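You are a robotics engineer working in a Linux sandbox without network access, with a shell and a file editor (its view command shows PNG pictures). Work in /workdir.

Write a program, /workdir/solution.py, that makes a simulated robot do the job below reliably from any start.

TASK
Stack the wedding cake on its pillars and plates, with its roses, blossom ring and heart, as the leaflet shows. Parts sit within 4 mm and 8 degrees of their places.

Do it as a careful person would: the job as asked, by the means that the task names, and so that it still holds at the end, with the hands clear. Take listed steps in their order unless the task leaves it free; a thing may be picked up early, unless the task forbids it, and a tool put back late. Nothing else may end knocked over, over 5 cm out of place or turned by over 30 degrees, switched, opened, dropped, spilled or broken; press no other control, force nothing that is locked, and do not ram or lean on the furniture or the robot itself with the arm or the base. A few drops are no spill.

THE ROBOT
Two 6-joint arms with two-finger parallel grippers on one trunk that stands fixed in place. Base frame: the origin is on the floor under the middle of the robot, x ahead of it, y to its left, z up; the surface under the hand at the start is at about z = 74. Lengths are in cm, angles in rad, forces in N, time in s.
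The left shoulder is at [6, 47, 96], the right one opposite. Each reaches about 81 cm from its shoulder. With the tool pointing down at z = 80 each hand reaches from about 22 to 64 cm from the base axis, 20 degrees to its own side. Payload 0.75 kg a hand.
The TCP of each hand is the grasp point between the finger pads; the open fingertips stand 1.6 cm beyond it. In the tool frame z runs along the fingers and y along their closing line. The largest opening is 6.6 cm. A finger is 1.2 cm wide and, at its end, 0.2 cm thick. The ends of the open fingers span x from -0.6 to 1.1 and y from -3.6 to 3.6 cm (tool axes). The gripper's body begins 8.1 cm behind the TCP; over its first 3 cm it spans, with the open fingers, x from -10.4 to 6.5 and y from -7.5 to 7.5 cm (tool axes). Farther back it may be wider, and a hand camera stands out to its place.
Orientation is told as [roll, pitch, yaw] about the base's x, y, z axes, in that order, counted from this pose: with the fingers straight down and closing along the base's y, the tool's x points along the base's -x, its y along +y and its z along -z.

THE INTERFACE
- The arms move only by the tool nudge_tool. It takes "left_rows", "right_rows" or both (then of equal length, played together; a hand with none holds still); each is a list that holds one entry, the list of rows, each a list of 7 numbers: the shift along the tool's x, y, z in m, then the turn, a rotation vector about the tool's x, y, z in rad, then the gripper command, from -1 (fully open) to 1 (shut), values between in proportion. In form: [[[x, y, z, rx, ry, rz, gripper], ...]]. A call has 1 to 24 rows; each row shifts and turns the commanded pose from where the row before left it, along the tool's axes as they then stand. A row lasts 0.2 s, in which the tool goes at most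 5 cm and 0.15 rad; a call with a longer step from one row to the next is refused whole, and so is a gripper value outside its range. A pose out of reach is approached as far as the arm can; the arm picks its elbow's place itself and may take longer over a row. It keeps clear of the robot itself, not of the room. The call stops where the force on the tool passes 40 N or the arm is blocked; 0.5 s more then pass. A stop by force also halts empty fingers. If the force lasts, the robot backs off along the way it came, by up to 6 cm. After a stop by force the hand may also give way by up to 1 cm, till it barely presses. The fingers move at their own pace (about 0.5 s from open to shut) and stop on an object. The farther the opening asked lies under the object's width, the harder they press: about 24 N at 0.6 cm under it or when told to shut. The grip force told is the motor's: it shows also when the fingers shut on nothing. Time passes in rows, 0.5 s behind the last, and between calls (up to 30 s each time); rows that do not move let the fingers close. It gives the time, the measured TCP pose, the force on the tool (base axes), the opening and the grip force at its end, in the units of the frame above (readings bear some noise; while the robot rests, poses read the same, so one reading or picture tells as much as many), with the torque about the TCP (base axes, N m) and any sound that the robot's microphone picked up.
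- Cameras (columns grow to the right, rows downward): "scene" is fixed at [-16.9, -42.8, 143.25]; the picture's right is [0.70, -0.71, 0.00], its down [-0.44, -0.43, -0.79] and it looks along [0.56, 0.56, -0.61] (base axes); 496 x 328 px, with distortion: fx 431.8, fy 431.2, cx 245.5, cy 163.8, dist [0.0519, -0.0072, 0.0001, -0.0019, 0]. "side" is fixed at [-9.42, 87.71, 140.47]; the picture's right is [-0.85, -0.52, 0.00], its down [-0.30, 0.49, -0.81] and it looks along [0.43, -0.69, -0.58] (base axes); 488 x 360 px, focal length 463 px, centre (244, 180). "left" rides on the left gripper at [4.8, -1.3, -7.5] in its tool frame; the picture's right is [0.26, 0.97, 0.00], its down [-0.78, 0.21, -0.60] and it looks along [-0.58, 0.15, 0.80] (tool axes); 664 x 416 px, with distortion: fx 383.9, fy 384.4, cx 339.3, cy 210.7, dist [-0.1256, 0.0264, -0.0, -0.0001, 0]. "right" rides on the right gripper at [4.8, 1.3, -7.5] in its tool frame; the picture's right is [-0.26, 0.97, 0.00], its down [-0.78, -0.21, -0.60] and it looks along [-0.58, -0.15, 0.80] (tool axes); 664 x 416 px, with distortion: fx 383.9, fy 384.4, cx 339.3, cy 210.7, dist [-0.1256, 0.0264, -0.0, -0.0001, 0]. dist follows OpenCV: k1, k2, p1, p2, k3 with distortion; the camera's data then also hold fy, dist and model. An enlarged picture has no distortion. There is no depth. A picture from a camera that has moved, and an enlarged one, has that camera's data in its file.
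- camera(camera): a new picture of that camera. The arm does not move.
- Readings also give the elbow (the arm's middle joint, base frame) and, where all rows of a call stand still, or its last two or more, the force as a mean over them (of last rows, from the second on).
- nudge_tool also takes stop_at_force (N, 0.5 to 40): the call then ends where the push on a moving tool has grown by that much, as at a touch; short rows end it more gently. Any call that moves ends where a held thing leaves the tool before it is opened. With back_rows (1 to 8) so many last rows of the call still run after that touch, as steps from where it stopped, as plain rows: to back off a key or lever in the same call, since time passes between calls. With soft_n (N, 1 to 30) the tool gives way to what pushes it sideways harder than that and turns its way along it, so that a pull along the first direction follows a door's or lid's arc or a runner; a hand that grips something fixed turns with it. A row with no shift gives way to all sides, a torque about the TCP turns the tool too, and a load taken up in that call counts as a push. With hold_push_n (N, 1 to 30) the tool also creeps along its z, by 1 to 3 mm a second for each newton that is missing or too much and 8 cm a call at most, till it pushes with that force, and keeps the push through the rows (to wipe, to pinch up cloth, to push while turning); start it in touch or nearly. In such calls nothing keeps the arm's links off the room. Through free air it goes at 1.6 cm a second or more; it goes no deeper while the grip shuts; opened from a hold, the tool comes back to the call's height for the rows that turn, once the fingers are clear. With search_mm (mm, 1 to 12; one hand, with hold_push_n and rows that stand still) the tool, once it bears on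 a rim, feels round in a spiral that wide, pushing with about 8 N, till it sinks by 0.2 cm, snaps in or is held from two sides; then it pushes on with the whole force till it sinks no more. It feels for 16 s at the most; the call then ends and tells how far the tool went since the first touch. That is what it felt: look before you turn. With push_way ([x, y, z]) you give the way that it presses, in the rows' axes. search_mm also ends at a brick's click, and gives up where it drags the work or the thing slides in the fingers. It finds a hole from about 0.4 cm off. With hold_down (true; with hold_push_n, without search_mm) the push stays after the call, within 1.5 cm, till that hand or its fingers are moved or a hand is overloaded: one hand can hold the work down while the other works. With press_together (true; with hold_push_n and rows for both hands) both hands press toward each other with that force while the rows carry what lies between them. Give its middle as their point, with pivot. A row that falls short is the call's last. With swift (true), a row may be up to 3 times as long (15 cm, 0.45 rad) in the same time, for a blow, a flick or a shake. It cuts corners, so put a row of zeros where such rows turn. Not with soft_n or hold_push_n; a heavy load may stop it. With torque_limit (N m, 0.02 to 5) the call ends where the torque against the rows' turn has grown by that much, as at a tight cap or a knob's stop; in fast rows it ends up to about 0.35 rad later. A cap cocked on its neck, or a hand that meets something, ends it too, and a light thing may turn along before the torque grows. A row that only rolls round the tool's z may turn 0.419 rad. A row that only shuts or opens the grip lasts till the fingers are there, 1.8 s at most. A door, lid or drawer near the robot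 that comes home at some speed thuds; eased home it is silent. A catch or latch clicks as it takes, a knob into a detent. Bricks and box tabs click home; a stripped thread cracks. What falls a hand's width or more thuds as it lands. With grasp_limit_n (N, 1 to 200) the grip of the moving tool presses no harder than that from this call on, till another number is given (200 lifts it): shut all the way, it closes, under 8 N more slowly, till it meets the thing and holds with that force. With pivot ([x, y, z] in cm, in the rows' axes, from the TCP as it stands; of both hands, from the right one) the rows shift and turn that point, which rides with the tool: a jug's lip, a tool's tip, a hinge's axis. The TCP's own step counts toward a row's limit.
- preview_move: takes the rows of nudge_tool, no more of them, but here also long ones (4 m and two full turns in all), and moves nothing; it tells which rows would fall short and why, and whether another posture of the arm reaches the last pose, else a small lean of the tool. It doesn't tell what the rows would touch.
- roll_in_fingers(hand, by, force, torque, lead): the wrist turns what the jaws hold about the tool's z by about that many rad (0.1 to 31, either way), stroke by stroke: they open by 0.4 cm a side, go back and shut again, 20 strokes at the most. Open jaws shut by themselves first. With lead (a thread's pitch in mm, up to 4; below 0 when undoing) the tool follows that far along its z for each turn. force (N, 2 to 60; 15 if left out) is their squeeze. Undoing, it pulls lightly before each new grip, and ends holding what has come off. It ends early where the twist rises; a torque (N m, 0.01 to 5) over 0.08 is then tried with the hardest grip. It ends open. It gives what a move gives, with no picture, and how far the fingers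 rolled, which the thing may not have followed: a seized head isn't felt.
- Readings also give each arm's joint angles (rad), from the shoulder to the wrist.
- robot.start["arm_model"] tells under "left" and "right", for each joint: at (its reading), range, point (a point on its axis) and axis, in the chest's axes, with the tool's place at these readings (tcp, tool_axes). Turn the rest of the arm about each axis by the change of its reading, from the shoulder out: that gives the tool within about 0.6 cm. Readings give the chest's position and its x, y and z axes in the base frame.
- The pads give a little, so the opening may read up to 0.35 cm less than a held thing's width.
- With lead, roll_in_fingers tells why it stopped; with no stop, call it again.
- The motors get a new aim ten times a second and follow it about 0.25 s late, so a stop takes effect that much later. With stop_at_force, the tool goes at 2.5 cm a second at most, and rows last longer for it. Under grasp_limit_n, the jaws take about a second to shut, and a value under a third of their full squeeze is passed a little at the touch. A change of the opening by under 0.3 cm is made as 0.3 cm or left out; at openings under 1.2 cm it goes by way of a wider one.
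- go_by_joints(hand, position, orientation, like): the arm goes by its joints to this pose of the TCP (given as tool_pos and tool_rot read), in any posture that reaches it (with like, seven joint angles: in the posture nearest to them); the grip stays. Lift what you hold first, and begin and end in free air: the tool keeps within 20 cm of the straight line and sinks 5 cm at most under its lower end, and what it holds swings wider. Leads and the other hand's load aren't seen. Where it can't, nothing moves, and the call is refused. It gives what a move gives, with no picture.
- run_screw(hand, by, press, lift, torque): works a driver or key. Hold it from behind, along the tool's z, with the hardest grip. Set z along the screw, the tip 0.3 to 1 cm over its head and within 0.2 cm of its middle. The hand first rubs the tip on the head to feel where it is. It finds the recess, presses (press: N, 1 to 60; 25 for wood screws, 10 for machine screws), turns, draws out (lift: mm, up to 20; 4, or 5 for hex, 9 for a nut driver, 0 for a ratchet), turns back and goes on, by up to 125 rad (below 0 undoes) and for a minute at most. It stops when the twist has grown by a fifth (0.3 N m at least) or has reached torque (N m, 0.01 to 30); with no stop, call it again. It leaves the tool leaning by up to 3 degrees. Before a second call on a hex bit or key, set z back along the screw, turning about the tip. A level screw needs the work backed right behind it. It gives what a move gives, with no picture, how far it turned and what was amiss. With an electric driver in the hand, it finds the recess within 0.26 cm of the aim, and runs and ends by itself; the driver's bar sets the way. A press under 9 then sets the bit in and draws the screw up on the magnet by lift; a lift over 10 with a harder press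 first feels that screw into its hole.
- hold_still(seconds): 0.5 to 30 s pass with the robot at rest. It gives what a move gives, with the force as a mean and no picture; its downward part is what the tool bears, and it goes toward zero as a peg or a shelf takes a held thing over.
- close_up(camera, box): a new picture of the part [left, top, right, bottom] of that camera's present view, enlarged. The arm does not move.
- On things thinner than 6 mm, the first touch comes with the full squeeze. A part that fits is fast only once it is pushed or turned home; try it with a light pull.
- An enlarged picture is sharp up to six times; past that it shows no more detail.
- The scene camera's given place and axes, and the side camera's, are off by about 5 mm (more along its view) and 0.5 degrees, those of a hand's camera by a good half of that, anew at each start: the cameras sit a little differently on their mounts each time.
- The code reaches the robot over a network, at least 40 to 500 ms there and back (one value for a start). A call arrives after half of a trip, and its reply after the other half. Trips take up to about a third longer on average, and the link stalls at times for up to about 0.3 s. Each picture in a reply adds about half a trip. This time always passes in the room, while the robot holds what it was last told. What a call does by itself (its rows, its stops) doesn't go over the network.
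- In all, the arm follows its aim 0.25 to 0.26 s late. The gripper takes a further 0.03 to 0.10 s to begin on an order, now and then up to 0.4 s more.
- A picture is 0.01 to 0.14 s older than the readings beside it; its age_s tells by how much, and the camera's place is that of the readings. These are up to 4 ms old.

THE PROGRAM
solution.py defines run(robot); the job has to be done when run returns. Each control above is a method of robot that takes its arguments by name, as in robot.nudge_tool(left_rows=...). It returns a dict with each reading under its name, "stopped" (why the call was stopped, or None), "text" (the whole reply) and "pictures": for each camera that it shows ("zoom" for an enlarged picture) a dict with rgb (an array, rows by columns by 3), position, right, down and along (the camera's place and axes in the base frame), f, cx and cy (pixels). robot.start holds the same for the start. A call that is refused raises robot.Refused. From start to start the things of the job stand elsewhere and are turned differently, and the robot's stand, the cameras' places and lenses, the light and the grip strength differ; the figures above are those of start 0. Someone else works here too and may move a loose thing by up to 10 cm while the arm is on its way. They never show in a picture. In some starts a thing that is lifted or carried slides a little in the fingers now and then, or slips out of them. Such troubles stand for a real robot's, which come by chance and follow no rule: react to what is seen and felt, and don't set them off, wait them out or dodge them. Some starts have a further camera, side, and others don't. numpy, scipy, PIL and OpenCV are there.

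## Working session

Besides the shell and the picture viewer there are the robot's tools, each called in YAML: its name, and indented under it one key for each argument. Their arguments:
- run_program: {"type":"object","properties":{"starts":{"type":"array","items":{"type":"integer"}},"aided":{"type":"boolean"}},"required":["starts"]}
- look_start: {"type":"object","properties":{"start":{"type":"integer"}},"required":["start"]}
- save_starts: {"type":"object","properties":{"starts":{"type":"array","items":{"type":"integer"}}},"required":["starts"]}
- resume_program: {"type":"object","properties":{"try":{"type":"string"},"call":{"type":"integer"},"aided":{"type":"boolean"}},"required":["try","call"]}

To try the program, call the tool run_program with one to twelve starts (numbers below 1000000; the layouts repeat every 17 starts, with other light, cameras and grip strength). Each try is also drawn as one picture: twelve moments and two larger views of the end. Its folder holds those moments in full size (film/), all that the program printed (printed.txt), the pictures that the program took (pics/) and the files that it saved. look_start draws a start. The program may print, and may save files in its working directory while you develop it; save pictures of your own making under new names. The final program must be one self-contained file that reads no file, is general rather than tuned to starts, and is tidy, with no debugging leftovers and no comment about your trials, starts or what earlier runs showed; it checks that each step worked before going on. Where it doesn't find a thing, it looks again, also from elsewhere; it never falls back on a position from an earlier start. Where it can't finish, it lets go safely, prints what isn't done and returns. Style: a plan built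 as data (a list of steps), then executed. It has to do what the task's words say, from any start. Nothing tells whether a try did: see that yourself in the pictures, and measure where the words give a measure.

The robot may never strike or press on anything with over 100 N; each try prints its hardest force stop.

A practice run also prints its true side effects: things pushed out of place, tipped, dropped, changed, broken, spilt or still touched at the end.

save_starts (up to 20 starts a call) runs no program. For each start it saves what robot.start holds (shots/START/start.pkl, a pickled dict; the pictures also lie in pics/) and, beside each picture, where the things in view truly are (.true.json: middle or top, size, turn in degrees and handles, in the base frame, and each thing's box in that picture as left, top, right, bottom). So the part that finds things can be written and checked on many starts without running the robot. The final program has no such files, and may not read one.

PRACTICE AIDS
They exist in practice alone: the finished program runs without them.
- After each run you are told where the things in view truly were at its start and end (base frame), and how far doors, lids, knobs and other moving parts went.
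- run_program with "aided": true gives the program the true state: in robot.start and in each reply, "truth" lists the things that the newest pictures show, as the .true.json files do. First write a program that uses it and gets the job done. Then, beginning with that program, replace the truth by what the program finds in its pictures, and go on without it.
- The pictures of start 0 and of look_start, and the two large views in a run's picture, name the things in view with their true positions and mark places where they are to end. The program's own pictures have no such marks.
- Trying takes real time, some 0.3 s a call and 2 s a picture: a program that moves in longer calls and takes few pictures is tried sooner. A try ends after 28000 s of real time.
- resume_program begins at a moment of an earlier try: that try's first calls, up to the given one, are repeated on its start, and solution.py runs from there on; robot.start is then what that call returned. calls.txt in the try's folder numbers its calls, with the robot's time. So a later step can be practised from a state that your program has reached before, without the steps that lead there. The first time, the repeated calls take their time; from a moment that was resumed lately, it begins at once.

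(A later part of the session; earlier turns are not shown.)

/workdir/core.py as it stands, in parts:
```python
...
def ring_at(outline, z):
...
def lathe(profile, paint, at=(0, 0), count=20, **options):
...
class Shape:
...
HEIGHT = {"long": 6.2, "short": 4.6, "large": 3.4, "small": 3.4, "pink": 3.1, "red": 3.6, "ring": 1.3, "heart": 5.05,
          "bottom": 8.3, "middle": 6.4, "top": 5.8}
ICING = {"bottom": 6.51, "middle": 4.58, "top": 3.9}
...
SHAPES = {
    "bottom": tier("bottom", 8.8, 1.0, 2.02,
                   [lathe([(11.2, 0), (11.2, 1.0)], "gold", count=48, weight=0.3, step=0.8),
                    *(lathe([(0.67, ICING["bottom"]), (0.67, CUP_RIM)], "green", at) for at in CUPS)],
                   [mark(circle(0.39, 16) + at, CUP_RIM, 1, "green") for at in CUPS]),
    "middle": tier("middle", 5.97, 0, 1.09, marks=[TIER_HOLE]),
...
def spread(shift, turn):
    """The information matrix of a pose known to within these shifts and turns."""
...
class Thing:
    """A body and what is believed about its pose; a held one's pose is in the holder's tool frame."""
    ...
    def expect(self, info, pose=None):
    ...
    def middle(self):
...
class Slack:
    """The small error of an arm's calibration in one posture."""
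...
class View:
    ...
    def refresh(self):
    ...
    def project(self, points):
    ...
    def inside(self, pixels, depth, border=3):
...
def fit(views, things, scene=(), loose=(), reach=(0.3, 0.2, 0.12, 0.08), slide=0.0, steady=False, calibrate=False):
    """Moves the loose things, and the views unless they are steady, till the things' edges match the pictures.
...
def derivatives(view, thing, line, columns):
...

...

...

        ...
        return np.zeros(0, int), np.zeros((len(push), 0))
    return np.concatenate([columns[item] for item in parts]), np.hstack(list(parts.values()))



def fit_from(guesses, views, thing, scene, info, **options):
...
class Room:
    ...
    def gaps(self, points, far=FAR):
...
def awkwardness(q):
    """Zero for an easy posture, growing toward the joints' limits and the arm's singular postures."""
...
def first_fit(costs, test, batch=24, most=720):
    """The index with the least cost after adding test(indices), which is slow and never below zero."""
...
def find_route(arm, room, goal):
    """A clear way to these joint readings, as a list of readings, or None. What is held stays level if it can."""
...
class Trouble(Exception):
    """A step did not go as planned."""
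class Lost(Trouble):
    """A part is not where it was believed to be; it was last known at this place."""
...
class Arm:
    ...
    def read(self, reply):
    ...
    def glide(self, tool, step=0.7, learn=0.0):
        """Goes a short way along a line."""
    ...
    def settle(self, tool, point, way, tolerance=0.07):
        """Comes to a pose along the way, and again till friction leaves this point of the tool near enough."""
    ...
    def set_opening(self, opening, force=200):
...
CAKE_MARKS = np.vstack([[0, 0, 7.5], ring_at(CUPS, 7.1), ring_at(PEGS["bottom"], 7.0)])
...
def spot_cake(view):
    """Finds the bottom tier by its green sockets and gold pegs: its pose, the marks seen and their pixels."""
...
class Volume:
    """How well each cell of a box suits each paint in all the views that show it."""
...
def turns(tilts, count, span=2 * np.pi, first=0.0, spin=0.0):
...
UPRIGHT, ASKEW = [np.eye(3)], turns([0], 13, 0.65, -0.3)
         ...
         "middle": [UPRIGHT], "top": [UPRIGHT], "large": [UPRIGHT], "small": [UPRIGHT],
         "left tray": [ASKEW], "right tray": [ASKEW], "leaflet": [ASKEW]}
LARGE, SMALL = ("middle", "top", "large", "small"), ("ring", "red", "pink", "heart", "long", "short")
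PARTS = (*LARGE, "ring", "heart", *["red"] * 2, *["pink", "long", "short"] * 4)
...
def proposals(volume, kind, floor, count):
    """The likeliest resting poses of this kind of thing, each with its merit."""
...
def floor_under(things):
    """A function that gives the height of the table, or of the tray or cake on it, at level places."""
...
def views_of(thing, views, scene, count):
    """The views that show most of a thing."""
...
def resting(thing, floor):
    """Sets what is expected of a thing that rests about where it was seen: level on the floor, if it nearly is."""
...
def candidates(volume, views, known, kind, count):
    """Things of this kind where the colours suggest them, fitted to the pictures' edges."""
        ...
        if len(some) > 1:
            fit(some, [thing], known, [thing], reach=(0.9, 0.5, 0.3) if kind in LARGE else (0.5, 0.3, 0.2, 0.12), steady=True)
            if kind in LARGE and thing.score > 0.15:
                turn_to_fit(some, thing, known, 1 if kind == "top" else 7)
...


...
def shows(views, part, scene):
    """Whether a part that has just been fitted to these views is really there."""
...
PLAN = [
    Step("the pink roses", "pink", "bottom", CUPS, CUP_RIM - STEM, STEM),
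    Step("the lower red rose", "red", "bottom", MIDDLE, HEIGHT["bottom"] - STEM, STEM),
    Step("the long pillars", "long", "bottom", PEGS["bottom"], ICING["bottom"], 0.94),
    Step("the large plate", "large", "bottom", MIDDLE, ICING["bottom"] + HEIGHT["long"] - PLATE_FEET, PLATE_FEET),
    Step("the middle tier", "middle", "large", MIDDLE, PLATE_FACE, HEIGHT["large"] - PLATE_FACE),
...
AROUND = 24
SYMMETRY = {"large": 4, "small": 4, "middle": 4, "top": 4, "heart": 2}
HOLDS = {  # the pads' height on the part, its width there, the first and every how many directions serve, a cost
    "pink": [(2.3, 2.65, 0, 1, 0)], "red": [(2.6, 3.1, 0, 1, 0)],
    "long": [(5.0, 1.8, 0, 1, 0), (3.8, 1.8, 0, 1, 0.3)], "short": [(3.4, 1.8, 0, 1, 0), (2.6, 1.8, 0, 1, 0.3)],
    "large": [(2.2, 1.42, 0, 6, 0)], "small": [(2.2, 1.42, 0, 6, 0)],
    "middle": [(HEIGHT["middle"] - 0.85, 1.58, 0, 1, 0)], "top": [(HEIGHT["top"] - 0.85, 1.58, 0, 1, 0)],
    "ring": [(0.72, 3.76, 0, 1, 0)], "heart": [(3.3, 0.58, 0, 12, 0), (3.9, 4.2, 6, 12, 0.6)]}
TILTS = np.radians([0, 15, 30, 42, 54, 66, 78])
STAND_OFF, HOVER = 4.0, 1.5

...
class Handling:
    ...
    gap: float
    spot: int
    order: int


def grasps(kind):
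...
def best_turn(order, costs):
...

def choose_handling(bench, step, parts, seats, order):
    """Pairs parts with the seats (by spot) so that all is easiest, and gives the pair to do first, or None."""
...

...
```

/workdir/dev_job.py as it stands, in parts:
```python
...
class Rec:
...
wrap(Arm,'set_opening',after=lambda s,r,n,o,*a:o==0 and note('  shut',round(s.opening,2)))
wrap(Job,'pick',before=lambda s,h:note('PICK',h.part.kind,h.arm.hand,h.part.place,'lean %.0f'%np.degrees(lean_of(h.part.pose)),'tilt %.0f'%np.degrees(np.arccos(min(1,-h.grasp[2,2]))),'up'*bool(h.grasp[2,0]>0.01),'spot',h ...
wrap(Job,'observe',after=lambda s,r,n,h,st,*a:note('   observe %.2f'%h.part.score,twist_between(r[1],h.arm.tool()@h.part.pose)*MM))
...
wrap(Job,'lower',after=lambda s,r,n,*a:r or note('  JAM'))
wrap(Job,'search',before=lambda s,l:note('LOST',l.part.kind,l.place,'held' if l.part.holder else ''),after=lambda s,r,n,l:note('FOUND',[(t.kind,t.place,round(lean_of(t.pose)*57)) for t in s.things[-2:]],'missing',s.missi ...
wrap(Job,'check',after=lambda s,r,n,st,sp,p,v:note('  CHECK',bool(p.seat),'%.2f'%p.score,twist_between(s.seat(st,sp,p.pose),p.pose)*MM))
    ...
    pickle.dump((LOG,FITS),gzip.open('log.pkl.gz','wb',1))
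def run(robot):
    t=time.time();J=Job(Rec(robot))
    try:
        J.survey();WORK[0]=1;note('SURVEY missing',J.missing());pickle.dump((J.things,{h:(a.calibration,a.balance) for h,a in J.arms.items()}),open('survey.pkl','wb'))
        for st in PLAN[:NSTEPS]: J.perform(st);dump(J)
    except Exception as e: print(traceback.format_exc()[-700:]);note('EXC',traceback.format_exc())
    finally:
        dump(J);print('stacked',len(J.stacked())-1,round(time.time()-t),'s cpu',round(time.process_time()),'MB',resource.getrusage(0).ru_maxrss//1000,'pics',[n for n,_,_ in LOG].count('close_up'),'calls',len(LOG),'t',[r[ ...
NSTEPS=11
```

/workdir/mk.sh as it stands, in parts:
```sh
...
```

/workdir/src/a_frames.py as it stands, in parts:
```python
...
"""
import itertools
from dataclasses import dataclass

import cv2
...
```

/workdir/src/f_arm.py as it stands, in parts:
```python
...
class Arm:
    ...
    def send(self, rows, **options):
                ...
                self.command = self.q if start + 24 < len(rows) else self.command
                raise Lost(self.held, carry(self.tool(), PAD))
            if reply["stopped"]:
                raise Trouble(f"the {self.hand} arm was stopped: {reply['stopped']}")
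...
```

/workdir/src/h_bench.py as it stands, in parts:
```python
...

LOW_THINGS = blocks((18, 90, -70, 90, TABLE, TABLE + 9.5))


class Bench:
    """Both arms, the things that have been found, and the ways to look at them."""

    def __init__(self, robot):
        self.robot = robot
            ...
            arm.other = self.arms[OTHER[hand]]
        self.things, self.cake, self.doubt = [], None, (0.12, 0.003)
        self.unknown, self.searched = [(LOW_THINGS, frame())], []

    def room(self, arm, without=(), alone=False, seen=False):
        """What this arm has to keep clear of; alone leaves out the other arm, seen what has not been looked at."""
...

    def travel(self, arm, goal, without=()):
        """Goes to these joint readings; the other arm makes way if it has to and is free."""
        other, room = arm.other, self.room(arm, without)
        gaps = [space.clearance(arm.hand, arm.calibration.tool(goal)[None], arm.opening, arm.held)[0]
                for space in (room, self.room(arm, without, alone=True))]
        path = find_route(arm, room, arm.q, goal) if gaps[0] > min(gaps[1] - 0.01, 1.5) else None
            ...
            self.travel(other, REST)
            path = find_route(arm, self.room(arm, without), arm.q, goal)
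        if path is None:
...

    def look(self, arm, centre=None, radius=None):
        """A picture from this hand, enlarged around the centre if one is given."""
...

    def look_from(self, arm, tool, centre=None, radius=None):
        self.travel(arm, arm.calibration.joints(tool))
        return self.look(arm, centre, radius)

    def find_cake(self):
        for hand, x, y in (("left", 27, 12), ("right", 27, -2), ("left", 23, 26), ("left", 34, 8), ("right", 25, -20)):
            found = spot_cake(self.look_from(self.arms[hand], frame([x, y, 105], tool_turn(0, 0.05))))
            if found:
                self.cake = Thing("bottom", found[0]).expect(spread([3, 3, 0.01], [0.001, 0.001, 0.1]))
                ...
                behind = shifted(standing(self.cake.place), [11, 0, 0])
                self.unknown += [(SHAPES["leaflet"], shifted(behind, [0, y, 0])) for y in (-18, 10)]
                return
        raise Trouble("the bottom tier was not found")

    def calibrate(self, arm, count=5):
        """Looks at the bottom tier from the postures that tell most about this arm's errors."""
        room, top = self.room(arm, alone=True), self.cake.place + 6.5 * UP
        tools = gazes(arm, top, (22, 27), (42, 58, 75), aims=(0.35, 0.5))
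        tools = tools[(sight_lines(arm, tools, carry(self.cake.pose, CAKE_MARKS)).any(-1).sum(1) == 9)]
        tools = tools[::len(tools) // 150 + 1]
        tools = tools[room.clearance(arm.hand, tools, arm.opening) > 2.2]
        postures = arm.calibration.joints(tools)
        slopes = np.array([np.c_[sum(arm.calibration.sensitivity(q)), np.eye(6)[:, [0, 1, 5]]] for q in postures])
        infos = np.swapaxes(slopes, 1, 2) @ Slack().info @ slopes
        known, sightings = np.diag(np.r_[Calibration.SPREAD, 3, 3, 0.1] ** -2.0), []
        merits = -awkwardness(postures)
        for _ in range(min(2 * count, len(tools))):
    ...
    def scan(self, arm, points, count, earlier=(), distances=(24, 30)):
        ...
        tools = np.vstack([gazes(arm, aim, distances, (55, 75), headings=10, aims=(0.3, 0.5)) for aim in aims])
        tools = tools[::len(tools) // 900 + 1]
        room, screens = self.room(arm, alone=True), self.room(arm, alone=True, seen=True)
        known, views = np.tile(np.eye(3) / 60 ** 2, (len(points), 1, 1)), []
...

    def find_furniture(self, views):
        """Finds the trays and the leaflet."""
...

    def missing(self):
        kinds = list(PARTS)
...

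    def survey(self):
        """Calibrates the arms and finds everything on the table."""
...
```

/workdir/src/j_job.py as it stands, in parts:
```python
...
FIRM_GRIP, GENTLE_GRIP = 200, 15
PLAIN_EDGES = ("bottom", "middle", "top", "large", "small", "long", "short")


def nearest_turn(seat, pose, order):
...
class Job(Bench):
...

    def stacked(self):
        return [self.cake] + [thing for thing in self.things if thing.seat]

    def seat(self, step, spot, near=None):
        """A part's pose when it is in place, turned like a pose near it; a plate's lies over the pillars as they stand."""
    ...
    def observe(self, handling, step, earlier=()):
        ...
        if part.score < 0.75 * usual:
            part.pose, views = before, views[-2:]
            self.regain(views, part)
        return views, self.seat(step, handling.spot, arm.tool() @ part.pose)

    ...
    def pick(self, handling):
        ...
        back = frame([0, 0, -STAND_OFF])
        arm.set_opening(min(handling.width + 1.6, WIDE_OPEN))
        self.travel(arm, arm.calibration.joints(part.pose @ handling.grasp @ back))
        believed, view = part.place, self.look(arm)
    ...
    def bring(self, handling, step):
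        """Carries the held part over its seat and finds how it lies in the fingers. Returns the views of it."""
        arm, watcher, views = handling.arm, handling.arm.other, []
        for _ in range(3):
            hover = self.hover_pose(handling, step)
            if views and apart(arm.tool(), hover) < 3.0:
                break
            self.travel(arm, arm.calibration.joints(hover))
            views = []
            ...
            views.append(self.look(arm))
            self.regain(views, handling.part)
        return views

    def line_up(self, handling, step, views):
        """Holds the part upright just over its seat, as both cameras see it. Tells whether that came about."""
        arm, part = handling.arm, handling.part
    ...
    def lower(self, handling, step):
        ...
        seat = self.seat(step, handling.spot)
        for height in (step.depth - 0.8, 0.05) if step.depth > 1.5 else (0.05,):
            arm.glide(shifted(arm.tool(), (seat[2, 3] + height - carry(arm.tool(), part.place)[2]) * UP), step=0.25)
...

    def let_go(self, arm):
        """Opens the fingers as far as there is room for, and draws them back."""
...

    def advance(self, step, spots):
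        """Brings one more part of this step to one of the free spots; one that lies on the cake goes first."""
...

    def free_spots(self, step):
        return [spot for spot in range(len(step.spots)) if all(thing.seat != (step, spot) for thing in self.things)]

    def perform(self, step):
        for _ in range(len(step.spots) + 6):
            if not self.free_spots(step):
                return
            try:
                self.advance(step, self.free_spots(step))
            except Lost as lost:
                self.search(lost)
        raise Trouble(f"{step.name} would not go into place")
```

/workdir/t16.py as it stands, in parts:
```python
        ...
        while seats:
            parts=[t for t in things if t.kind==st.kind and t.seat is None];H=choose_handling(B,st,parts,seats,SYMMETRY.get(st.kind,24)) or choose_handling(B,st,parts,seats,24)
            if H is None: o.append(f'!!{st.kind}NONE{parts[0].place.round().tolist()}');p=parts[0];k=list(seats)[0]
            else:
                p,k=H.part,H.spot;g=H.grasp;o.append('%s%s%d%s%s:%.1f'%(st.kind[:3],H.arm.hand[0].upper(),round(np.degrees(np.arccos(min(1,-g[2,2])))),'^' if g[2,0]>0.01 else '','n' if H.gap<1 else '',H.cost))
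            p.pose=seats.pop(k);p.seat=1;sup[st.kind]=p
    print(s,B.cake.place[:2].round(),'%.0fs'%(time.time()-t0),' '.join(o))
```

```bash
cd /workdir; sh mk.sh dev_job.py; cat > t27.py <<'E'
from dl import *
import glob
class R: pass
for s in range(17):
    R.start=pickle.load(open(f'shots/{s}/start.pkl','rb'));B=Bench(R)
    T=[t for f in glob.glob(f'shots/{s}/pics/*.true.json') for t in (lambda j:j if isinstance(j,list) else j.get('things',j))(json.load(open(f))) if t['name'].startswith('bot')][0]
    B.cake=Thing('bottom',standing([*T['centre'][:2],74]));B.things=[B.cake];behind=shifted(standing(B.cake.place),[11,0,0]);B.unknown+=[(SHAPES["leaflet"],shifted(behind,[0,y,0])) for y in(-18,10)]
    o=[]
    for arm in B.arms.values():
        room,top=B.room(arm,alone=True),B.cake.place+6.5*UP
        for d,e in(((22,27),(42,58,75)),((22,27,33),(35,47,60,75))):
            tools=gazes(arm,top,d,e,aims=(0.35,0.5));n=sight_lines(arm,tools,carry(B.cake.pose,CAKE_MARKS)).any(-1).sum(1);c=room.clearance(arm.hand,tools,6.6)>2.2
            o.append((len(tools),int((c&(n==9)).sum()),int((c&(n>=7)).sum())))
    print(s,B.cake.place[:2],o)
E
python t27.py
```

```text
0 [37.1 14.5] [(869, 17, 634), (1574, 140, 1229), (191, 2, 142), (438, 50, 343)]
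1 [38. 15.] [(859, 16, 622), (1561, 145, 1222), (176, 5, 129), (414, 57, 321)]
2 [36.7  5.1] [(705, 13, 517), (1280, 123, 999), (377, 4, 280), (757, 73, 603)]
3 [34.7 10.6] [(847, 15, 613), (1532, 139, 1192), (286, 5, 216), (598, 64, 474)]
4 [33. 10.] [(853, 14, 612), (1557, 138, 1198), (320, 13, 240), (660, 103, 523)]
5 [33. 10.] [(853, 15, 622), (1556, 139, 1210), (319, 15, 239), (660, 105, 526)]
6 [31.3 10.5] [(880, 13, 635), (1595, 134, 1234), (327, 8, 241), (670, 81, 523)]
7 [34.3  5. ] [(737, 14, 546), (1337, 130, 1049), (422, 12, 320), (826, 94, 654)]
8 [43.  0.] [(406, 12, 305), (815, 100, 646), (406, 8, 300), (814, 96, 641)]
9 [38. 15.] [(858, 16, 619), (1560, 141, 1219), (176, 3, 131), (415, 48, 323)]
10 [40.6  5.2] [(625, 11, 455), (1142, 112, 894), (320, 9, 243), (663, 82, 528)]
11 [46.4  5.6] [(473, 13, 352), (909, 108, 724), (236, 6, 179), (522, 72, 415)]
12 [33. 20.] [(967, 17, 690), (1760, 155, 1333), (138, 5, 97), (338, 49, 252)]
13 [38.  5.] [(674, 10, 489), (1226, 110, 952), (366, 4, 271), (730, 76, 581)]
14 [44.1  9.9] [(658, 15, 478), (1197, 124, 940), (186, 2, 141), (440, 51, 350)]
15 [34.8  4.9] [(721, 12, 535), (1326, 123, 1039), (417, 6, 316), (813, 80, 645)]
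16 [38.7  9. ] [(759, 12, 557), (1369, 124, 1073), (266, 4, 208), (575, 68, 459)]
```

```bash
cd /workdir; cat > /tmp/e2.py <<'E'
import sys,re;sys.path.insert(0,'/workdir')
from sub import sub
def cut(path,a,b,new):
    s=open(path).read();i=s.index(a);j=s.index(b,i) if b else len(s);open(path,'w').write(s[:i]+new+s[j:])
H='src/h_bench.py'
cut(H,'        self.things, self.cake, self.doubt = [], None','    def room(','''        self.searched = []
        self.forget_all()

    def forget_all(self):
        for hand, arm in self.arms.items():
            arm.calibration = Calibration(hand, arm.calibration.given_mount)
        self.things, self.cake, self.doubt = [], None, (0.12, 0.003)
        self.unknown = [(LOW_THINGS, frame())]

    def stacked(self):
        return [self.cake] + [thing for thing in self.things if thing.seat]

''')
sub(H,('''    def travel(self, arm, goal, without=()):''','''    def travel(self, arm, goal):'''),
('''arm.other, self.room(arm, without)
''','''arm.other, self.room(arm)
'''),('''self.room(arm, without, alone=True))]''','''self.room(arm, alone=True))]'''),
('''find_route(arm, self.room(arm, without), arm.q''','''find_route(arm, self.room(arm), arm.q'''),
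('''    def look(self, arm, centre=None''','''    def open_to(self, arm, opening):
        """Sets an empty hand's opening, where there is room for that."""
        if abs(arm.opening - opening) > 0.3:
            if opening > arm.opening and self.room(arm).clearance(arm.hand, arm.tool()[None], opening)[0] < 0.8:
                self.travel(arm, REST)
            arm.set_opening(opening)

    def rest(self):
        """Takes both arms out of the way, the one that is farther from the cake first."""
        for arm in sorted(self.arms.values(), key=lambda arm: abs(arm.tool()[1, 3] - SHOULDER[arm.hand][1])):
            self.travel(arm, REST)
            if not arm.held:
                self.open_to(arm, WIDE_OPEN)

    def look(self, arm, centre=None'''),
('''    def look_from(self, arm, tool, centre=None, radius=None):
        self.travel(arm, arm.calibration.joints(tool))
        return self.look(arm, centre, radius)
''','''    def look_from(self, arm, tool):
        self.travel(arm, arm.calibration.joints(tool))
        return self.look(arm)
'''),
('''    def find_cake(self):
''','''    def find_cake(self):
        """Finds roughly where the bottom tier is, and returns the view that shows it."""
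'''),
('''            found = spot_cake(self.look_from(self.arms[hand], frame([x, y, 105], tool_turn(0, 0.05))))
''','''            view = self.look_from(self.arms[hand], frame([x, y, 105], tool_turn(0, 0.05)))
            found = spot_cake(view)
'''),
('''for y in (-18, 10)]
                return
        raise Trouble("the bottom tier was not found")
''','''for y in (-18, 10)]
                return view
        raise Trouble("the bottom tier was not found")

    def confirm_cake(self, view):
        """Takes an earlier picture of the bottom tier again, to see that it still stands there."""
        arm = self.arms[view.hand]
        self.travel(arm, view.postures[view.hand].q)
        view.refresh()
        then, now = spot_cake(view), spot_cake(self.look(arm))
        if not (then and now) or np.linalg.norm((then[0] - now[0])[:3, 3]) > 0.6:
            raise Trouble("the bottom tier has been moved")
'''))
cut(H,'        tools = gazes(arm, top, (22, 27)','        postures = arm','''        tools = thinned(gazes(arm, top, (22, 27, 32), (42, 58, 75), aims=(0.35, 0.5)), 400)
        marks = sight_lines(arm, tools, carry(self.cake.pose, CAKE_MARKS)).any(-1).sum(1)
        usable = (marks > 6) & (room.clearance(arm.hand, tools, arm.opening) > 2.2)
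        tools, marks = tools[usable], marks[usable]
''')
sub(H,('''merits = -awkwardness(postures)''','''merits = 0.3 * marks - awkwardness(postures)'''),
('''        tools = tools[::len(tools) // 900 + 1]
''','''        tools = thinned(tools, 900)
'''),
('''TABLE + 9.5))
''','''TABLE + 9.5))


def thinned(items, count):
    """At most so many of the items, picked evenly but in no regular pattern."""
    return items[np.argsort(np.arange(len(items)) * 0.618034 % 1)[:count]]
'''))
cut(H,'    def find_furniture','    def missing','''    def find_furniture(self, views, kinds):
        """Finds the trays or the leaflet, each on its side of the cake."""
        volume = Volume(views, *self.table_box(1.2), 0.4, [self.cake])
        for kind in kinds:
            side = SIDE.get(kind.split()[0], 0)
            found = proposals(volume, kind, floor_under([]), 2 if side else 1)
            found = [pose for _, pose in found if side * (pose[1, 3] - self.cake.place[1]) >= 0]
            if not found:
                raise Trouble(f"the {kind} was not found")
            thing = Thing(kind, found[0]).expect(spread([1, 1, 0.01], [0.001, 0.001, 0.06]))
            self.things.append(thing)
            fit(views, [thing], self.things, [thing], reach=(0.8, 0.5, 0.3), steady=True)

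''')
cut(H,'    def survey(self)',None,'''    def landmarks(self):
        """The things with edges that are plain enough to set the views right by."""
        return [thing for thing in self.things if thing.kind not in ("leaflet", "pink", "red", "heart") and not thing.holder]

    def map_table(self):
        """Calibrates the arms and finds everything on the table."""
        first, views = self.find_cake(), []
        for hand, arm in self.arms.items():
            views += self.calibrate(arm)
            views += self.scan(arm, self.ground(hand), 8)
        self.confirm_cake(first)
        self.find_furniture(views, (*TRAYS, "leaflet"))
        fit(views, self.landmarks(), self.things, self.landmarks(), reach=(0.8, 0.5, 0.3, 0.2, 0.12), calibrate=True)
        self.unknown = self.unknown[:1]
        self.gather(views, self.table_box(7.2), {hand: self.ground(hand) for hand in HANDS})
        for thing in self.landmarks():
            if thing.kind in PARTS:
                resting(thing, floor_under(self.things))
        fit(views, self.landmarks(), self.things, self.landmarks(), reach=(0.25, 0.15, 0.1), calibrate=True)
        self.unknown, self.doubt = [], (0.25, 0.007)

    def survey(self):
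        """Maps the table, from the beginning again if that goes wrong."""
        for _ in range(2):
            try:
                return self.map_table()
            except Trouble:
                self.rest()
                self.forget_all()
        self.map_table()

    def stack_shows(self):
        """Whether the last fit found the stack where it is believed to be."""
        scores, seen = np.array([(thing.score, thing.seen) for thing in self.stacked() if thing.kind in PLAIN_EDGES]).T
        return scores @ seen > 0.33 * seen.sum()

    def find_stack(self, arm):
        """Finds the bottom tier where it has been moved to, with what is stacked on it."""
        x, y, _ = self.cake.place
        top = max(thing.place[2] + HEIGHT[thing.kind] for thing in self.stacked())
        self.unknown = [(LOW_THINGS, frame()), (Shape([lathe([(19, TABLE), (19, top)], "dark", (x, y), step=100)]), frame())]
        self.rest()
        views = self.scan(arm, self.cake.place + ring_at(circle(13, 8), 2.0), 6, distances=(30, 38, 46))
        volume = Volume(views, [x - 24, y - 24, TABLE + 0.2], [x + 24, y + 24, TABLE + 7], 0.4, [])
        found = max(candidates(volume, views, [], "bottom", 2), key=lambda thing: thing.score, default=None)
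        if found is None:
            raise Trouble("the bottom tier was not found")
        fit(views, [found], loose=[found.expect(spread([1, 1, 0.01], [0.001, 0.001, 0.1]), standing(
            [*found.place[:2], TABLE], yaw_of(found.pose)))], reach=(0.5, 0.3, 0.2, 0.12))
        turn = wrapped(yaw_of(found.pose) - yaw_of(self.cake.pose), np.pi / 2)
        move = standing([*found.place[:2], TABLE], yaw_of(self.cake.pose) + turn) @ inverse(self.cake.pose)
        for thing in self.stacked():
            thing.pose = move @ thing.pose
        self.unknown = []

    def recheck(self, views):
        """Sets the views right by the things that they show, and forgets the loose parts that are not there."""
        fit(views, self.landmarks(), self.things, reach=(0.6, 0.35, 0.2, 0.12))
        for part in [thing for thing in self.things if thing.kind in PARTS and not thing.seat]:
            some = views_of(part, views, self.things, 6)
            if sum(view.inside(*view.project(part.middle), 40) for view in some) > 2:
                fit(some, [part], self.things, [resting(part, floor_under(self.things))], steady=True)
                if not shows(some, part, self.things):
                    self.things.remove(part)

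    def look_around(self, place):
        """Looks for the missing parts near this place."""
        self.unknown, arm = [(LOW_THINGS, frame())], self.nearest_arm(place)
        spots = place[:2] + np.vstack([circle(radius, count) for radius, count in ((3, 5), (7, 10), (11, 14))])
        points = np.c_[spots, floor_under(self.things)(spots) + 1.5][spots[:, 0] > 19.5]
        low, high = self.table_box(7.2)
        views = self.scan(arm, points, 7)
        self.recheck(views)
        self.gather(views, (np.maximum(low, place - [14, 14, 99]), np.minimum(high, place + [14, 14, 99])), {arm.hand: points})
        self.unknown = []

    def look_everywhere(self):
        """Finds the trays and all the loose parts anew, and the cake if it has been moved."""
        self.unknown, grounds = [(LOW_THINGS, frame())], {hand: self.ground(hand) for hand in HANDS}
        views = [view for hand, arm in self.arms.items() for view in self.scan(arm, grounds[hand], 9)]
        self.things = self.stacked() + [thing for thing in self.things if thing.kind == "leaflet"]
        fit(views, self.landmarks(), self.things, reach=(0.5, 0.3, 0.2, 0.12), loose=[Slack()], steady=True)
        if not self.stack_shows():
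            self.find_stack(self.nearest_arm(self.cake.place))
            self.unknown = [(LOW_THINGS, frame())]
        self.find_furniture(views, TRAYS)
        fit(views, self.landmarks(), self.things, self.things[-2:], reach=(0.5, 0.3, 0.2, 0.12))
        self.gather(views, self.table_box(7.2), grounds)
        self.unknown = []
''')
sub('src/g_find.py',('''"left tray": [ASKEW],''','''"bottom": [UPRIGHT],
         "left tray": [ASKEW],'''),
('''"long", "short")
PARTS''','''"long", "short")
TRAYS, PLAIN_EDGES = ("left tray", "right tray"), ("bottom", *LARGE, "long", "short")
PARTS'''),
('''reach=(0.9, 0.5, 0.3) if kind in LARGE else (0.5, 0.3, 0.2, 0.12), steady=True)
            if kind in LARGE and thing.score''','''reach=(0.5, 0.3, 0.2, 0.12) if kind in SMALL else (0.9, 0.5, 0.3), steady=True)
            if kind not in SMALL and thing.score'''))
sub('src/i_grasp.py',('''TILTS = np.radians([0, 15, 30, 42, 54, 66, 78])''','''TILTS = np.radians([0, 15, 30, 42, 54, 66, 78, 90, 120, 150])'''),
('''    spot: int
    order: int
''','''    spot: int
'''))
cut('src/i_grasp.py','def choose_handling',None,'''def choose_handling(bench, step, parts, seats):
    """Pairs parts with seats (given by spot) so that all is easiest, and gives the pair to do first, or None.

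    Without seats it gives the easiest way to pick up one of the parts.
    """
    options, order = {}, SYMMETRY.get(step.kind, AROUND)
    for arm in bench.arms.values():
        room, clear = bench.room(arm, alone=True), bench.room(arm, without=parts, alone=True)
        places = {spot: best_turn(order, hold_costs(arm, clear, step.kind, seat, 0.9, step.depth + HOVER))
                  for spot, seat in seats.items()} or {None: np.zeros(1)}
        if step.kind == "top":  # its square hole is not seen before it is lifted
            places = {spot: costs.max(-1, keepdims=True) for spot, costs in places.items()}
        spare_reach = 0.03 * np.linalg.norm(bench.cake.place - SHOULDER[arm.hand]) * (len(parts) > len(seats) > 0)
        for index, part in enumerate(parts):
            graze = 0.35 * (part.kind == "heart" and lean_of(part.pose) > 1.2)  # the fingertips touch down beside it
            for pose, gap in itertools.product(same_poses(part), (1.6, 0.9)):
                picks = hold_costs(arm, room, step.kind, shifted(pose, graze * UP), gap, 3.0) + (1.6 - gap) - spare_reach
                for spot, place in places.items():
                    total = picks + place
                    best = np.unravel_index(total.argmin(), total.shape)
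                    if total[best] < options.get((index, spot), [np.inf])[0]:
                        handling = Handling(arm, part, grasps(step.kind)[0][best], HOLDS[step.kind][best[0]][1], gap, spot)
                        options[index, spot] = total[best], 2 * picks[best] - total[best], handling, pose
    spots = list(seats) or [None]
    table = [[options.get((index, spot), [50])[0] for spot in spots] for index in range(len(parts))]
    pairs = [(index, spots[column]) for index, column in zip(*linear_sum_assignment(table))]
    feasible = [options[pair] for pair in pairs if pair in options]
    if not feasible:
        return None
    *_, handling, pose = min(feasible, key=lambda option: option[1])
    handling.part.pose = pose
    return handling


def parking(bench, arm):
    """A tool pose that lays the held part on a free spot, toward the middle and as upright as it will stay; or None."""
    part, room, floor = arm.held, bench.room(arm, alone=True), floor_under(bench.things)
    spots = bench.cake.place[:2] + np.mgrid[-22:14:2.0, -46:47:2.0].reshape(2, -1).T
    around = spots[:, None] + np.vstack([circle(share * (part.shape.radius + 1), 12, share) for share in (0.2, 0.6, 1)])
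    heights = floor(around.reshape(-1, 2)).reshape(len(spots), -1)
    free = (np.ptp(heights, axis=1) < 0.1) & (heights[:, 0] < TRAY_TOP + 0.1)
    free &= room.gaps(np.dstack([around, heights + 0.6])).min(1) > 0.55
    spots, order = np.c_[spots, heights[:, 0] + 0.2][free], SYMMETRY.get(part.kind, 12)
    rests = np.array([turn for spin in np.pi / 2 + np.arange(order) * 2 * np.pi / order
                      for turn in turns(STABLE_LEANS.get(part.kind, [0]), 12, spin=spin)])
    feet = np.c_[(rests @ part.shape.centre)[:, :2], (part.shape.corners @ rests[:, 2].T).min(0)]
    poses = frame(thinned(spots, 80)[:, None] - feet, rests).reshape(-1, 4, 4)
    tools = poses @ inverse(part.pose)
    costs = awkwardness(arm.calibration.joints(tools)) + 0.03 * abs(poses[:, 1, 3]) - poses[:, 2, 2] + tools[:, 2, 2]
    best = first_fit(costs, lambda some: working_costs(arm, room, tools[some], arm.opening + 1.0, 4.0, np.zeros(len(some))))
    return None if best is None else tools[best]
''')
sub('src/i_grasp.py',('''STAND_OFF, HOVER =''','''STABLE_LEANS = {"pink": [56, 110], "red": [56, 110], "heart": [95], "long": [0, 90], "short": [0, 90]}
STAND_OFF, HOVER ='''))
J='src/j_job.py'
sub(J,('''PLAIN_EDGES = ("bottom", "middle", "top", "large", "small", "long", "short")
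''','''SETBACKS = 14
'''),('''    def stacked(self):
        return [self.cake] + [thing for thing in self.things if thing.seat]

''',''),
('''            part.pose, views = before, views[-2:]
            self.regain(views, part)
''','''            fitted, part.pose, views = (part.pose, part.score), before, views[-2:]
            self.regain(views, part)
            if part.score < 0.85 * usual:
                part.pose, part.score = fitted
'''),
('''        arm.set_opening(min(handling.width + 1.6, WIDE_OPEN))
''','''        self.open_to(arm, min(handling.width + 1.6, WIDE_OPEN))
'''),
('''            self.regain(views, handling.part)
        return views
''','''            self.regain(views, handling.part)
            if not self.stack_shows():
                self.find_stack(watcher)
        return views
'''))
cut(J,'        for height in (step.depth - 0.8','    def let_go','''        for height in [step.depth - 0.8] * (step.depth > 1.5) + [0.05, -0.15]:
            arm.glide(shifted(arm.tool(), (seat[2, 3] + height - carry(arm.tool(), part.place)[2]) * UP), step=0.25)
            _, seat = self.observe(handling, step)
            miss = twist_between(seat, arm.tool() @ part.pose)
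            if miss[2] > step.depth - 0.3 or np.linalg.norm(miss[:2]) > 0.4 or np.linalg.norm(miss[3:]) > 0.17:
                arm.glide(shifted(arm.tool(), (step.depth + HOVER - miss[2]) * UP), step=0.4)
                return False
            if miss[2] < 0.3:
                break
        return True

''')
cut(J,'    def advance',None,'''    def free_spots(self, step):
        return [spot for spot in range(len(step.spots)) if all(thing.seat != (step, spot) for thing in self.things)]

    def advance(self, step):
        """Brings one more part of this step to its place; one that lies on the cake goes first."""
        parts = [thing for thing in self.things if thing.kind == step.kind and not thing.seat]
        parts = [part for part in parts if part.middle[2] > TABLE + ICING["bottom"]] or parts
        if not parts:
            raise Trouble(f"a part for {step.name} was not found")
        handling = choose_handling(self, step, parts, {spot: self.seat(step, spot) for spot in self.free_spots(step)})
        handling = handling or choose_handling(self, step, parts, {})
        if handling is None:
            raise Trouble(f"no hand can take a part for {step.name}")
        self.open_to(handling.arm.other, WIDE_OPEN)
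        self.pick(handling)
        if handling.spot is None:
            self.set_down(handling.arm)
        self.place(handling, step)

    def set_down(self, arm):
        """Lays the held part on a free spot, where it then has to be found again."""
        part, tool = arm.held, parking(self, arm)
        if tool is None:
            raise Trouble(f"the {arm.hand} hand has no room to put a part down")
        self.travel(arm, arm.calibration.joints(shifted(tool, 4 * UP)))
        arm.settle(shifted(tool, 1.5 * UP), PAD, -UP, tolerance=0.2)
        arm.glide(tool, step=0.3)
        self.let_go(arm)
        raise Lost(part, part.place)

    def recover(self, trouble):
        """Frees the hands, and looks for what is not where it was believed to be."""
        if isinstance(trouble, Lost):
            self.things = [thing for thing in self.things if thing is not trouble.part]
            self.searched.append(trouble.place)
        for arm in self.arms.values():
            if arm.held in self.things:
                self.set_down(arm)
            arm.held = None
        self.rest()
        if isinstance(trouble, Lost):
            self.look_around(trouble.place)
        if self.missing() or not isinstance(trouble, Lost):
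            self.look_everywhere()

    def execute(self, plan):
        """Does the steps in their order, each till all its parts are seen to be in place."""
        setbacks, trouble = 0, Trouble("not all parts were found") if self.missing() else None
        for step in plan:
            while self.free_spots(step):
                try:
                    if trouble:
                        self.recover(trouble)
                        trouble = None
                    self.advance(step)
                except Trouble as error:
                    setbacks, trouble = setbacks + 1, error
                    if setbacks > SETBACKS:
                        raise

    def withdraw(self):
        """Puts down what a hand still holds, and takes the hands away."""
        for arm in self.arms.values():
            with suppress(Trouble):
                if arm.held and arm.opening > 0.25:
                    self.set_down(arm)
        with suppress(Trouble):
            self.rest()
''')
open('src/k_run.py','w').write('''

def run(robot):
    job = Job(robot)
    try:
        job.survey()
        job.execute(PLAN)
    except (Trouble, robot.Refused) as trouble:
        print(f"Stopped, as {trouble}. Not done:", ", ".join(step.name for step in PLAN if job.free_spots(step)))
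    job.withdraw()
''')
sub('src/a_frames.py',('import itertools\n','import itertools\nfrom contextlib import suppress\n'))
sub('src/d_vision.py',('''np.hstack(list(parts.values()))


''','''np.hstack(list(parts.values()))

'''))
sub('dev_job.py',(",'cost %.1f'%h.cost))","))"),
("""wrap(Job,'search',before=lambda s,l:note('LOST',l.part.kind,l.place,'held' if l.part.holder else ''),after=lambda s,r,n,l:note('FOUND',[(t.kind,t.place,round(lean_of(t.pose)*57)) for t in s.things[-2:]],'missing',s.missing()))""",
"""def _rc(s,l):
    note('TROUBLE',l,*((l.place,'held' if l.part.holder else '') if isinstance(l,Lost) else ()),[f.name for f in traceback.extract_tb(l.__traceback__) if f.name!='f']);print('TROUBLE',len(LOG),str(l)[:60]);dump(s)
wrap(Job,'recover',before=_rc,after=lambda s,r,n,l:note('FOUND',[(t.kind,t.place,round(lean_of(t.pose)*57)) for t in s.things[-2:]],'missing',s.missing()))
wrap(Job,'forget_all',before=lambda s:len(LOG)>1 and (note('RESURVEY',sys.exc_info()[1]),print('RESURVEY',sys.exc_info()[1])))
wrap(Job,'find_stack',before=lambda s,a:note('STACK MOVED?',s.cake.place),after=lambda s,r,n,a:note('STACK AT',s.cake.place,yaw_of(s.cake.pose)*57))
wrap(Job,'look_everywhere',before=lambda s:note('EVERYWHERE'))
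wrap(Job,'set_down',before=lambda s,a:note('SET DOWN'))
def _sv(J,r,n):
    WORK[0]=1;note('SURVEY missing',J.missing(),J.cake.place,yaw_of(J.cake.pose)*57);pickle.dump((J.things,{h:(a.calibration,a.balance) for h,a in J.arms.items()}),open('survey.pkl','wb'))
wrap(Job,'survey',after=_sv)
JOB=[];wrap(Job,'__init__',after=lambda s,*a:JOB.append(s))"""))
cut('dev_job.py','def run(robot)',None,'''_run=run
def run(robot):
    t=time.time()
    try: _run(Rec(robot))
    except Exception as e: print(traceback.format_exc()[-500:]);note('EXC',traceback.format_exc())
    finally:
        J=JOB[-1];dump(J);print('stacked',len(J.stacked())-1,round(time.time()-t),'s cpu',round(time.process_time()),'MB',resource.getrusage(0).ru_maxrss//1000,'pics',[n for n,_,_ in LOG].count('close_up'))
''')
E
python /tmp/e2.py; sh mk.sh dev_job.py; python -m pyflakes core.py 2>&1 | head; python -c "import core"; ls /tmp/p*.pkl
```

```text
python3.13: No module named pyflakes
/tmp/p1.pkl
/tmp/p10.pkl
/tmp/p12.pkl
/tmp/p13.pkl
/tmp/p15.pkl
/tmp/p16.pkl
/tmp/p4.pkl
/tmp/p5.pkl
/tmp/p6.pkl
/tmp/p9.pkl
```

```bash
cd /workdir; cat > /tmp/e3.py <<'E'
import sys,re;sys.path.insert(0,'/workdir')
from sub import sub
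sub('src/h_bench.py',(''', reach=(0.5, 0.3, 0.2, 0.12), loose=[Slack()], steady=True)''',''', reach=(0.5, 0.3, 0.2, 0.12))'''),
('the one that is farther from the cake first','the one that is nearer its own side first'))
sub('src/f_arm.py',('''                raise Lost(self.held, carry(self.tool(), PAD))
''','''                part, self.held = self.held, None
                raise Lost(part, carry(self.tool(), PAD))
'''))
sub('src/j_job.py',('''            if arm.held in self.things:
                self.set_down(arm)
            arm.held = None
''','''            if arm.held:
                self.set_down(arm)
'''),('''if arm.held and arm.opening > 0.25:''','''if arm.held:'''),
('''                except Trouble as error:''','''                except (Trouble, self.robot.Refused, ValueError) as error:'''))
sub('src/k_run.py',('(Trouble, robot.Refused)','(Trouble, robot.Refused, ValueError)'))
sub('dev_job.py',("""print('TROUBLE',len(LOG),str(l)[:60]);dump(s)""","""print('TROUBLE',len(LOG),str(l)[:60]);dump(s);isinstance(l,Trouble) or note(''.join(traceback.format_exception(l)))"""))
sub('t16.py',("H=choose_handling(B,st,parts,seats,SYMMETRY.get(st.kind,24)) or choose_handling(B,st,parts,seats,24)","H=choose_handling(B,st,parts,seats)"),
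(":%.1f'%(","'%("),(",H.cost))","))"),
("            p.pose=seats.pop(k)","""            if H and os.environ.get('PARK'):
                a=H.arm;old=p.pose;p.pose=inverse(H.grasp);p.holder=a.hand;a.held=p;a.opening=H.width;t1=time.time();T=parking(B,a)
                o.append('[%s %.1fs]'%(None if T is None else ((T@p.pose)[:3,3].round().astype(int).tolist(),round(lean_of(T@p.pose)*57)),time.time()-t1));p.holder=a.held=None;a.opening=6.6
            p.pose=seats.pop(k)"""))
E
python /tmp/e3.py; sh mk.sh dev_job.py; grep -h -A12 "PICK heart" runs/016_start*/notes.txt | grep shut; (python t16.py 1 4 5 6 9 &  python t16.py 10 12 13 15 16; wait); PARK=1 python t16.py 1
```

```text
1030   shut 0.53
938   shut 0.5
10 [41.  5.] 30s pinL30 pinR30 pinL30 pinR66 redR30 lonR30 lonL30 lonL30 lonR30 larR30 midL15 redL30 shoR30 shoL30 shoL30 shoR42 smaL15 topR42 rinL15 heaR42
12 [33. 20.] 39s pinL30 pinL30 pinL30 pinL30 redR54 lonL30 lonL30 lonL30 lonL30 larL30 midL15 redL30 shoL30 shoL30 shoL30 shoL78 smaL15 topL42 rinL0 heaL15
13 [38.  5.] 35s pinL30 pinR30 pinR30 pinL30 redR30 lonR30 lonL30 lonL30 lonR66 larR30 midL15 redL30 shoL30 shoR30 shoL30 shoR30 smaL15 topR42 rinL15 heaR42
15 [35.  5.] 39s pinR30 pinL30 pinR30 pinL30 redR42 lonL30 lonR30 lonL30 lonR30 larR15 midL15 redL30 shoR30 shoL30 shoR30 shoL66 smaL15 topR42 rinL0 heaL30
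16 [39.  9.] 38s pinL30 pinR30 pinL30 pinR54 redR30 lonL30 lonL30 lonR30 lonR30 larR30 midL15 redL30 shoL30 shoL30 shoR30 shoR42 smaL15 topR54 rinL0 heaL30
1 [38. 15.] 32s pinL30 pinL30 pinR30 pinL30 redR42 lonR30 lonL30 lonL30 lonL30 larR42 midL15 redL30 shoL30 shoL30 shoL30 shoR54 smaL15 topL66 rinL0 !!heartNONE[42.0, -3.0, 75.0]
4 [33. 10.] 43s pinR42 pinL30 pinR30 pinL30 redR30 lonL30 lonL30 lonR30 lonR78 larR30 midL15 redL30 shoL30 shoL30 shoR30 shoR30 smaL15 topR42 rinL0 heaL30
5 [33.  9.] 37s pinR30 pinL30 pinR30 pinL42 redR30 lonR30 lonR30 lonL30 lonL30 larR30 midL15 redL30 shoR30 shoL30 shoL30 shoR66^ smaL15 topR42 rinL0 heaL30
6 [32. 10.] 41s pinL30 pinR30 pinR30 pinL30 redR30 lonL30 lonL30 lonR30 lonR30 larR30 midL15 redL30 shoL30 shoL30 shoR30 shoR30 smaL15 topR42 rinL0 heaL30
9 [37. 15.] 33s pinL30 pinL30 pinL30 pinR30 redR42 lonR30 lonL30 lonL30 lonL30 larR42 midL15 redL30 shoL30 shoR42 shoL30 shoL66 smaL15 !!topNONE[45.0, -15.0, 75.0] rinL0 heaL30
1 [38. 15.] 15s pinL30 [([21, 1, 74], 56) 0.1s] pinL30 [([21, 1, 74], 56) 0.1s] pinR30 [([21, 2, 74], 56) 0.1s] pinL30 [([21, 1, 74], 56) 0.1s] redR42 [([21, 0, 74], 56) 0.1s] lonR30 [([24, 7, 74], 0) 0.0s] lonL30 [([24, 7, 74], 0) 0.1s] lonL30 [([24, 7, 74], 0) 0.1s] lonL30 [([24, 7, 74], 0) 0.1s] larR42 [None 0.0s] midL15 [None 0.0s] redL30 [([21, -6, 74], 56) 0.1s] shoL30 [([30, -13, 75], 0) 0.1s] shoL30 [([30, -13, 75], 0) 0.1s] shoL30 [([30, -13, 75], 0) 0.1s] shoR54 [([24, 5, 74], 0) 0.1s] smaL15 [([38, 41, 75], 0) 0.0s] topL66 [([36, -15, 75], 0) 0.0s] rinL0 [([22, -1, 74], 0) 0.1s] !!heartNONE[42.0, -3.0, 75.0]
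```

```bash
cd /workdir; cat > t28.py <<'E'
from dl import *
path=sys.argv[1];L=load(path);rng=np.random.default_rng(0)
ks=[k for k in range(len(L[1])) if pickle.loads(L[1][k][1])[4].get('slide')==0.8 and len(pickle.loads(L[1][k][1])[0])==3][::2]
for k in ks:
    o=[]
    for d in (0,0.5,1,1.5,2.5,4,7,10):
        views,things,scene,loose,kw=getfit(path,k,L);a=rng.uniform(0,6.28);sh=d*np.array([np.cos(a),np.sin(a),0])
        S=[t for t in scene if t.seat or t.kind=='bottom']
        for t in S: t.pose=shifted(t.pose,sh);t.mean=shifted(t.mean,sh)
        fit(views,things,scene,loose,**kw);fit(views,things,scene,loose,slide=0.3)
        sc,se=np.array([(t.score,t.seen) for t in S if t.kind in PLAIN_EDGES]).T;o.append('%.2f'%(sc@se/se.sum()))
    print(k,things[-1].kind,' '.join(o))
E
python t28.py runs/018_start7
```

```text
1 pink 0.59 0.58 0.58 0.35 0.21 0.10 0.19 0.08
15 pink 0.64 0.64 0.64 0.38 0.08 0.11 0.13 0.10
31 red 0.61 0.61 0.61 0.60 0.11 0.04 0.08 0.15
46 long 0.61 0.61 0.47 0.24 0.17 0.18 0.14 0.21
58 long 0.68 0.66 0.68 0.33 0.48 0.22 0.20 0.32
71 middle 0.62 0.59 0.59 0.44 0.34 0.21 0.18 0.35
84 red 0.74 0.74 0.75 0.68 0.06 0.15 0.05 0.07
96 red 0.76 0.76 0.71 0.70 0.07 0.14 0.11 0.06
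```

```bash
cd /workdir; cat > /tmp/e4.py <<'E'
import sys,re;sys.path.insert(0,'/workdir')
from sub import sub
sub('src/h_bench.py',('0.33 * seen','0.42 * seen'))
sub('src/i_grasp.py',('''(0.2, 0.6, 1)])
    heights = floor(around.reshape(-1, 2)).reshape(len(spots), -1)
''','''(0.2, 0.65, 1)])
    heights = floor(around[:, :24].reshape(-1, 2)).reshape(len(spots), -1)
'''),('''room.gaps(np.dstack([around, heights + 0.6])).min(1) > 0.55''','''room.gaps(np.dstack([around, np.tile(heights[:, :1] + 0.6, 36)])).min(1) > 0.55'''))
sub('src/j_job.py',('''        arm, watcher, views = handling.arm, handling.arm.other, []
        for _ in range(3):
            hover = self.hover_pose(handling, step)
            if views and apart(arm.tool(), hover) < 3.0:
                break
''','''        arm, watcher, views, sought = handling.arm, handling.arm.other, [], False
        for _ in range(5):
            hover = self.hover_pose(handling, step)
            if views and apart(arm.tool(), hover) < 3.0:
                return views
'''),('''            if not self.stack_shows():
                self.find_stack(watcher)
        return views
''','''            if not (sought or self.stack_shows()):
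                self.find_stack(watcher)
                views, sought = [], True
        raise Trouble(f"a part for {step.name} does not keep still in the fingers")
'''))
E
python /tmp/e4.py; sh mk.sh dev_job.py; cat > t29.py <<'E'
from dl import *
s=1;things,V,T=pickle.load(open(f'/tmp/p{s}.pkl','rb'));B=Bench(Replay(f'runs/013_start{s}'));B.things=things;B.cake=things[0];B.unknown=[]
for h in HANDS: B.arms[h].calibration=V[0].postures[h].calibration
p=[t for t in things if t.kind=='heart'][0];print(p.pose,p.score)
some=views_of(p,V,things,4);ims=[]
for v in some:
    c=v.project(p.middle)[0];ims.append(draw(v,[p],things,z=2.5,box=[*(c-[90,70]),*(c+[90,70])]))
grid(ims,cols=4)
B.things=[t for t in things if t.kind not in PARTS or t is p]
for arm in B.arms.values():
    room=B.room(arm,alone=True)
    for pose in same_poses(p):
        c=hold_costs(arm,room,'heart',shifted(pose,0.35*UP),1.6,3.0);print(arm.hand,[(tuple(map(int,i)),round(c[tuple(i)],1)) for i in np.argwhere(np.isfinite(c))])
    seat=standing(B.cake.place+[0,0,6.51+6.2+0.29+4.58+4.6+0.29+4.66],np.pi/2)
    c=hold_costs(arm,room,'heart',seat,0.9,2.6);print(' seat',[(tuple(map(int,i)),round(c[tuple(i)],1)) for i in np.argwhere(np.isfinite(c)) if i[0]==1])
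E
python t29.py
```

```text
[[ 0.95  0.32 -0.01 42.41]
 [-0.03  0.03 -1.   -2.87]
 [-0.32  0.95  0.04 75.44]
 [ 0.    0.    0.    1.  ]] 0.2941324310063633
left []
left []
 seat [((1, 0, 0, 6), np.float64(0.4)), ((1, 0, 0, 18), np.float64(0.4)), ((1, 1, 0, 18), np.float64(0.3)), ((1, 1, 1, 18), np.float64(0.6)), ((1, 2, 0, 18), np.float64(0.3)), ((1, 2, 1, 18), np.float64(0.6)), ((1, 3, 0, 18), np.float64(0.3)), ((1, 3, 1, 18), np.float64(0.6)), ((1, 4, 0, 18), np.float64(0.4)), ((1, 4, 1, 18), np.float64(0.7)), ((1, 5, 0, 18), np.float64(0.4)), ((1, 5, 1, 18), np.float64(0.7)), ((1, 6, 0, 18), np.float64(0.5)), ((1, 6, 1, 18), np.float64(0.8)), ((1, 7, 0, 18), np.float64(0.7)), ((1, 7, 1, 18), np.float64(1.0)), ((1, 8, 0, 18), np.float64(1.2)), ((1, 8, 1, 18), np.float64(1.5))]
right []
right []
 seat []
```

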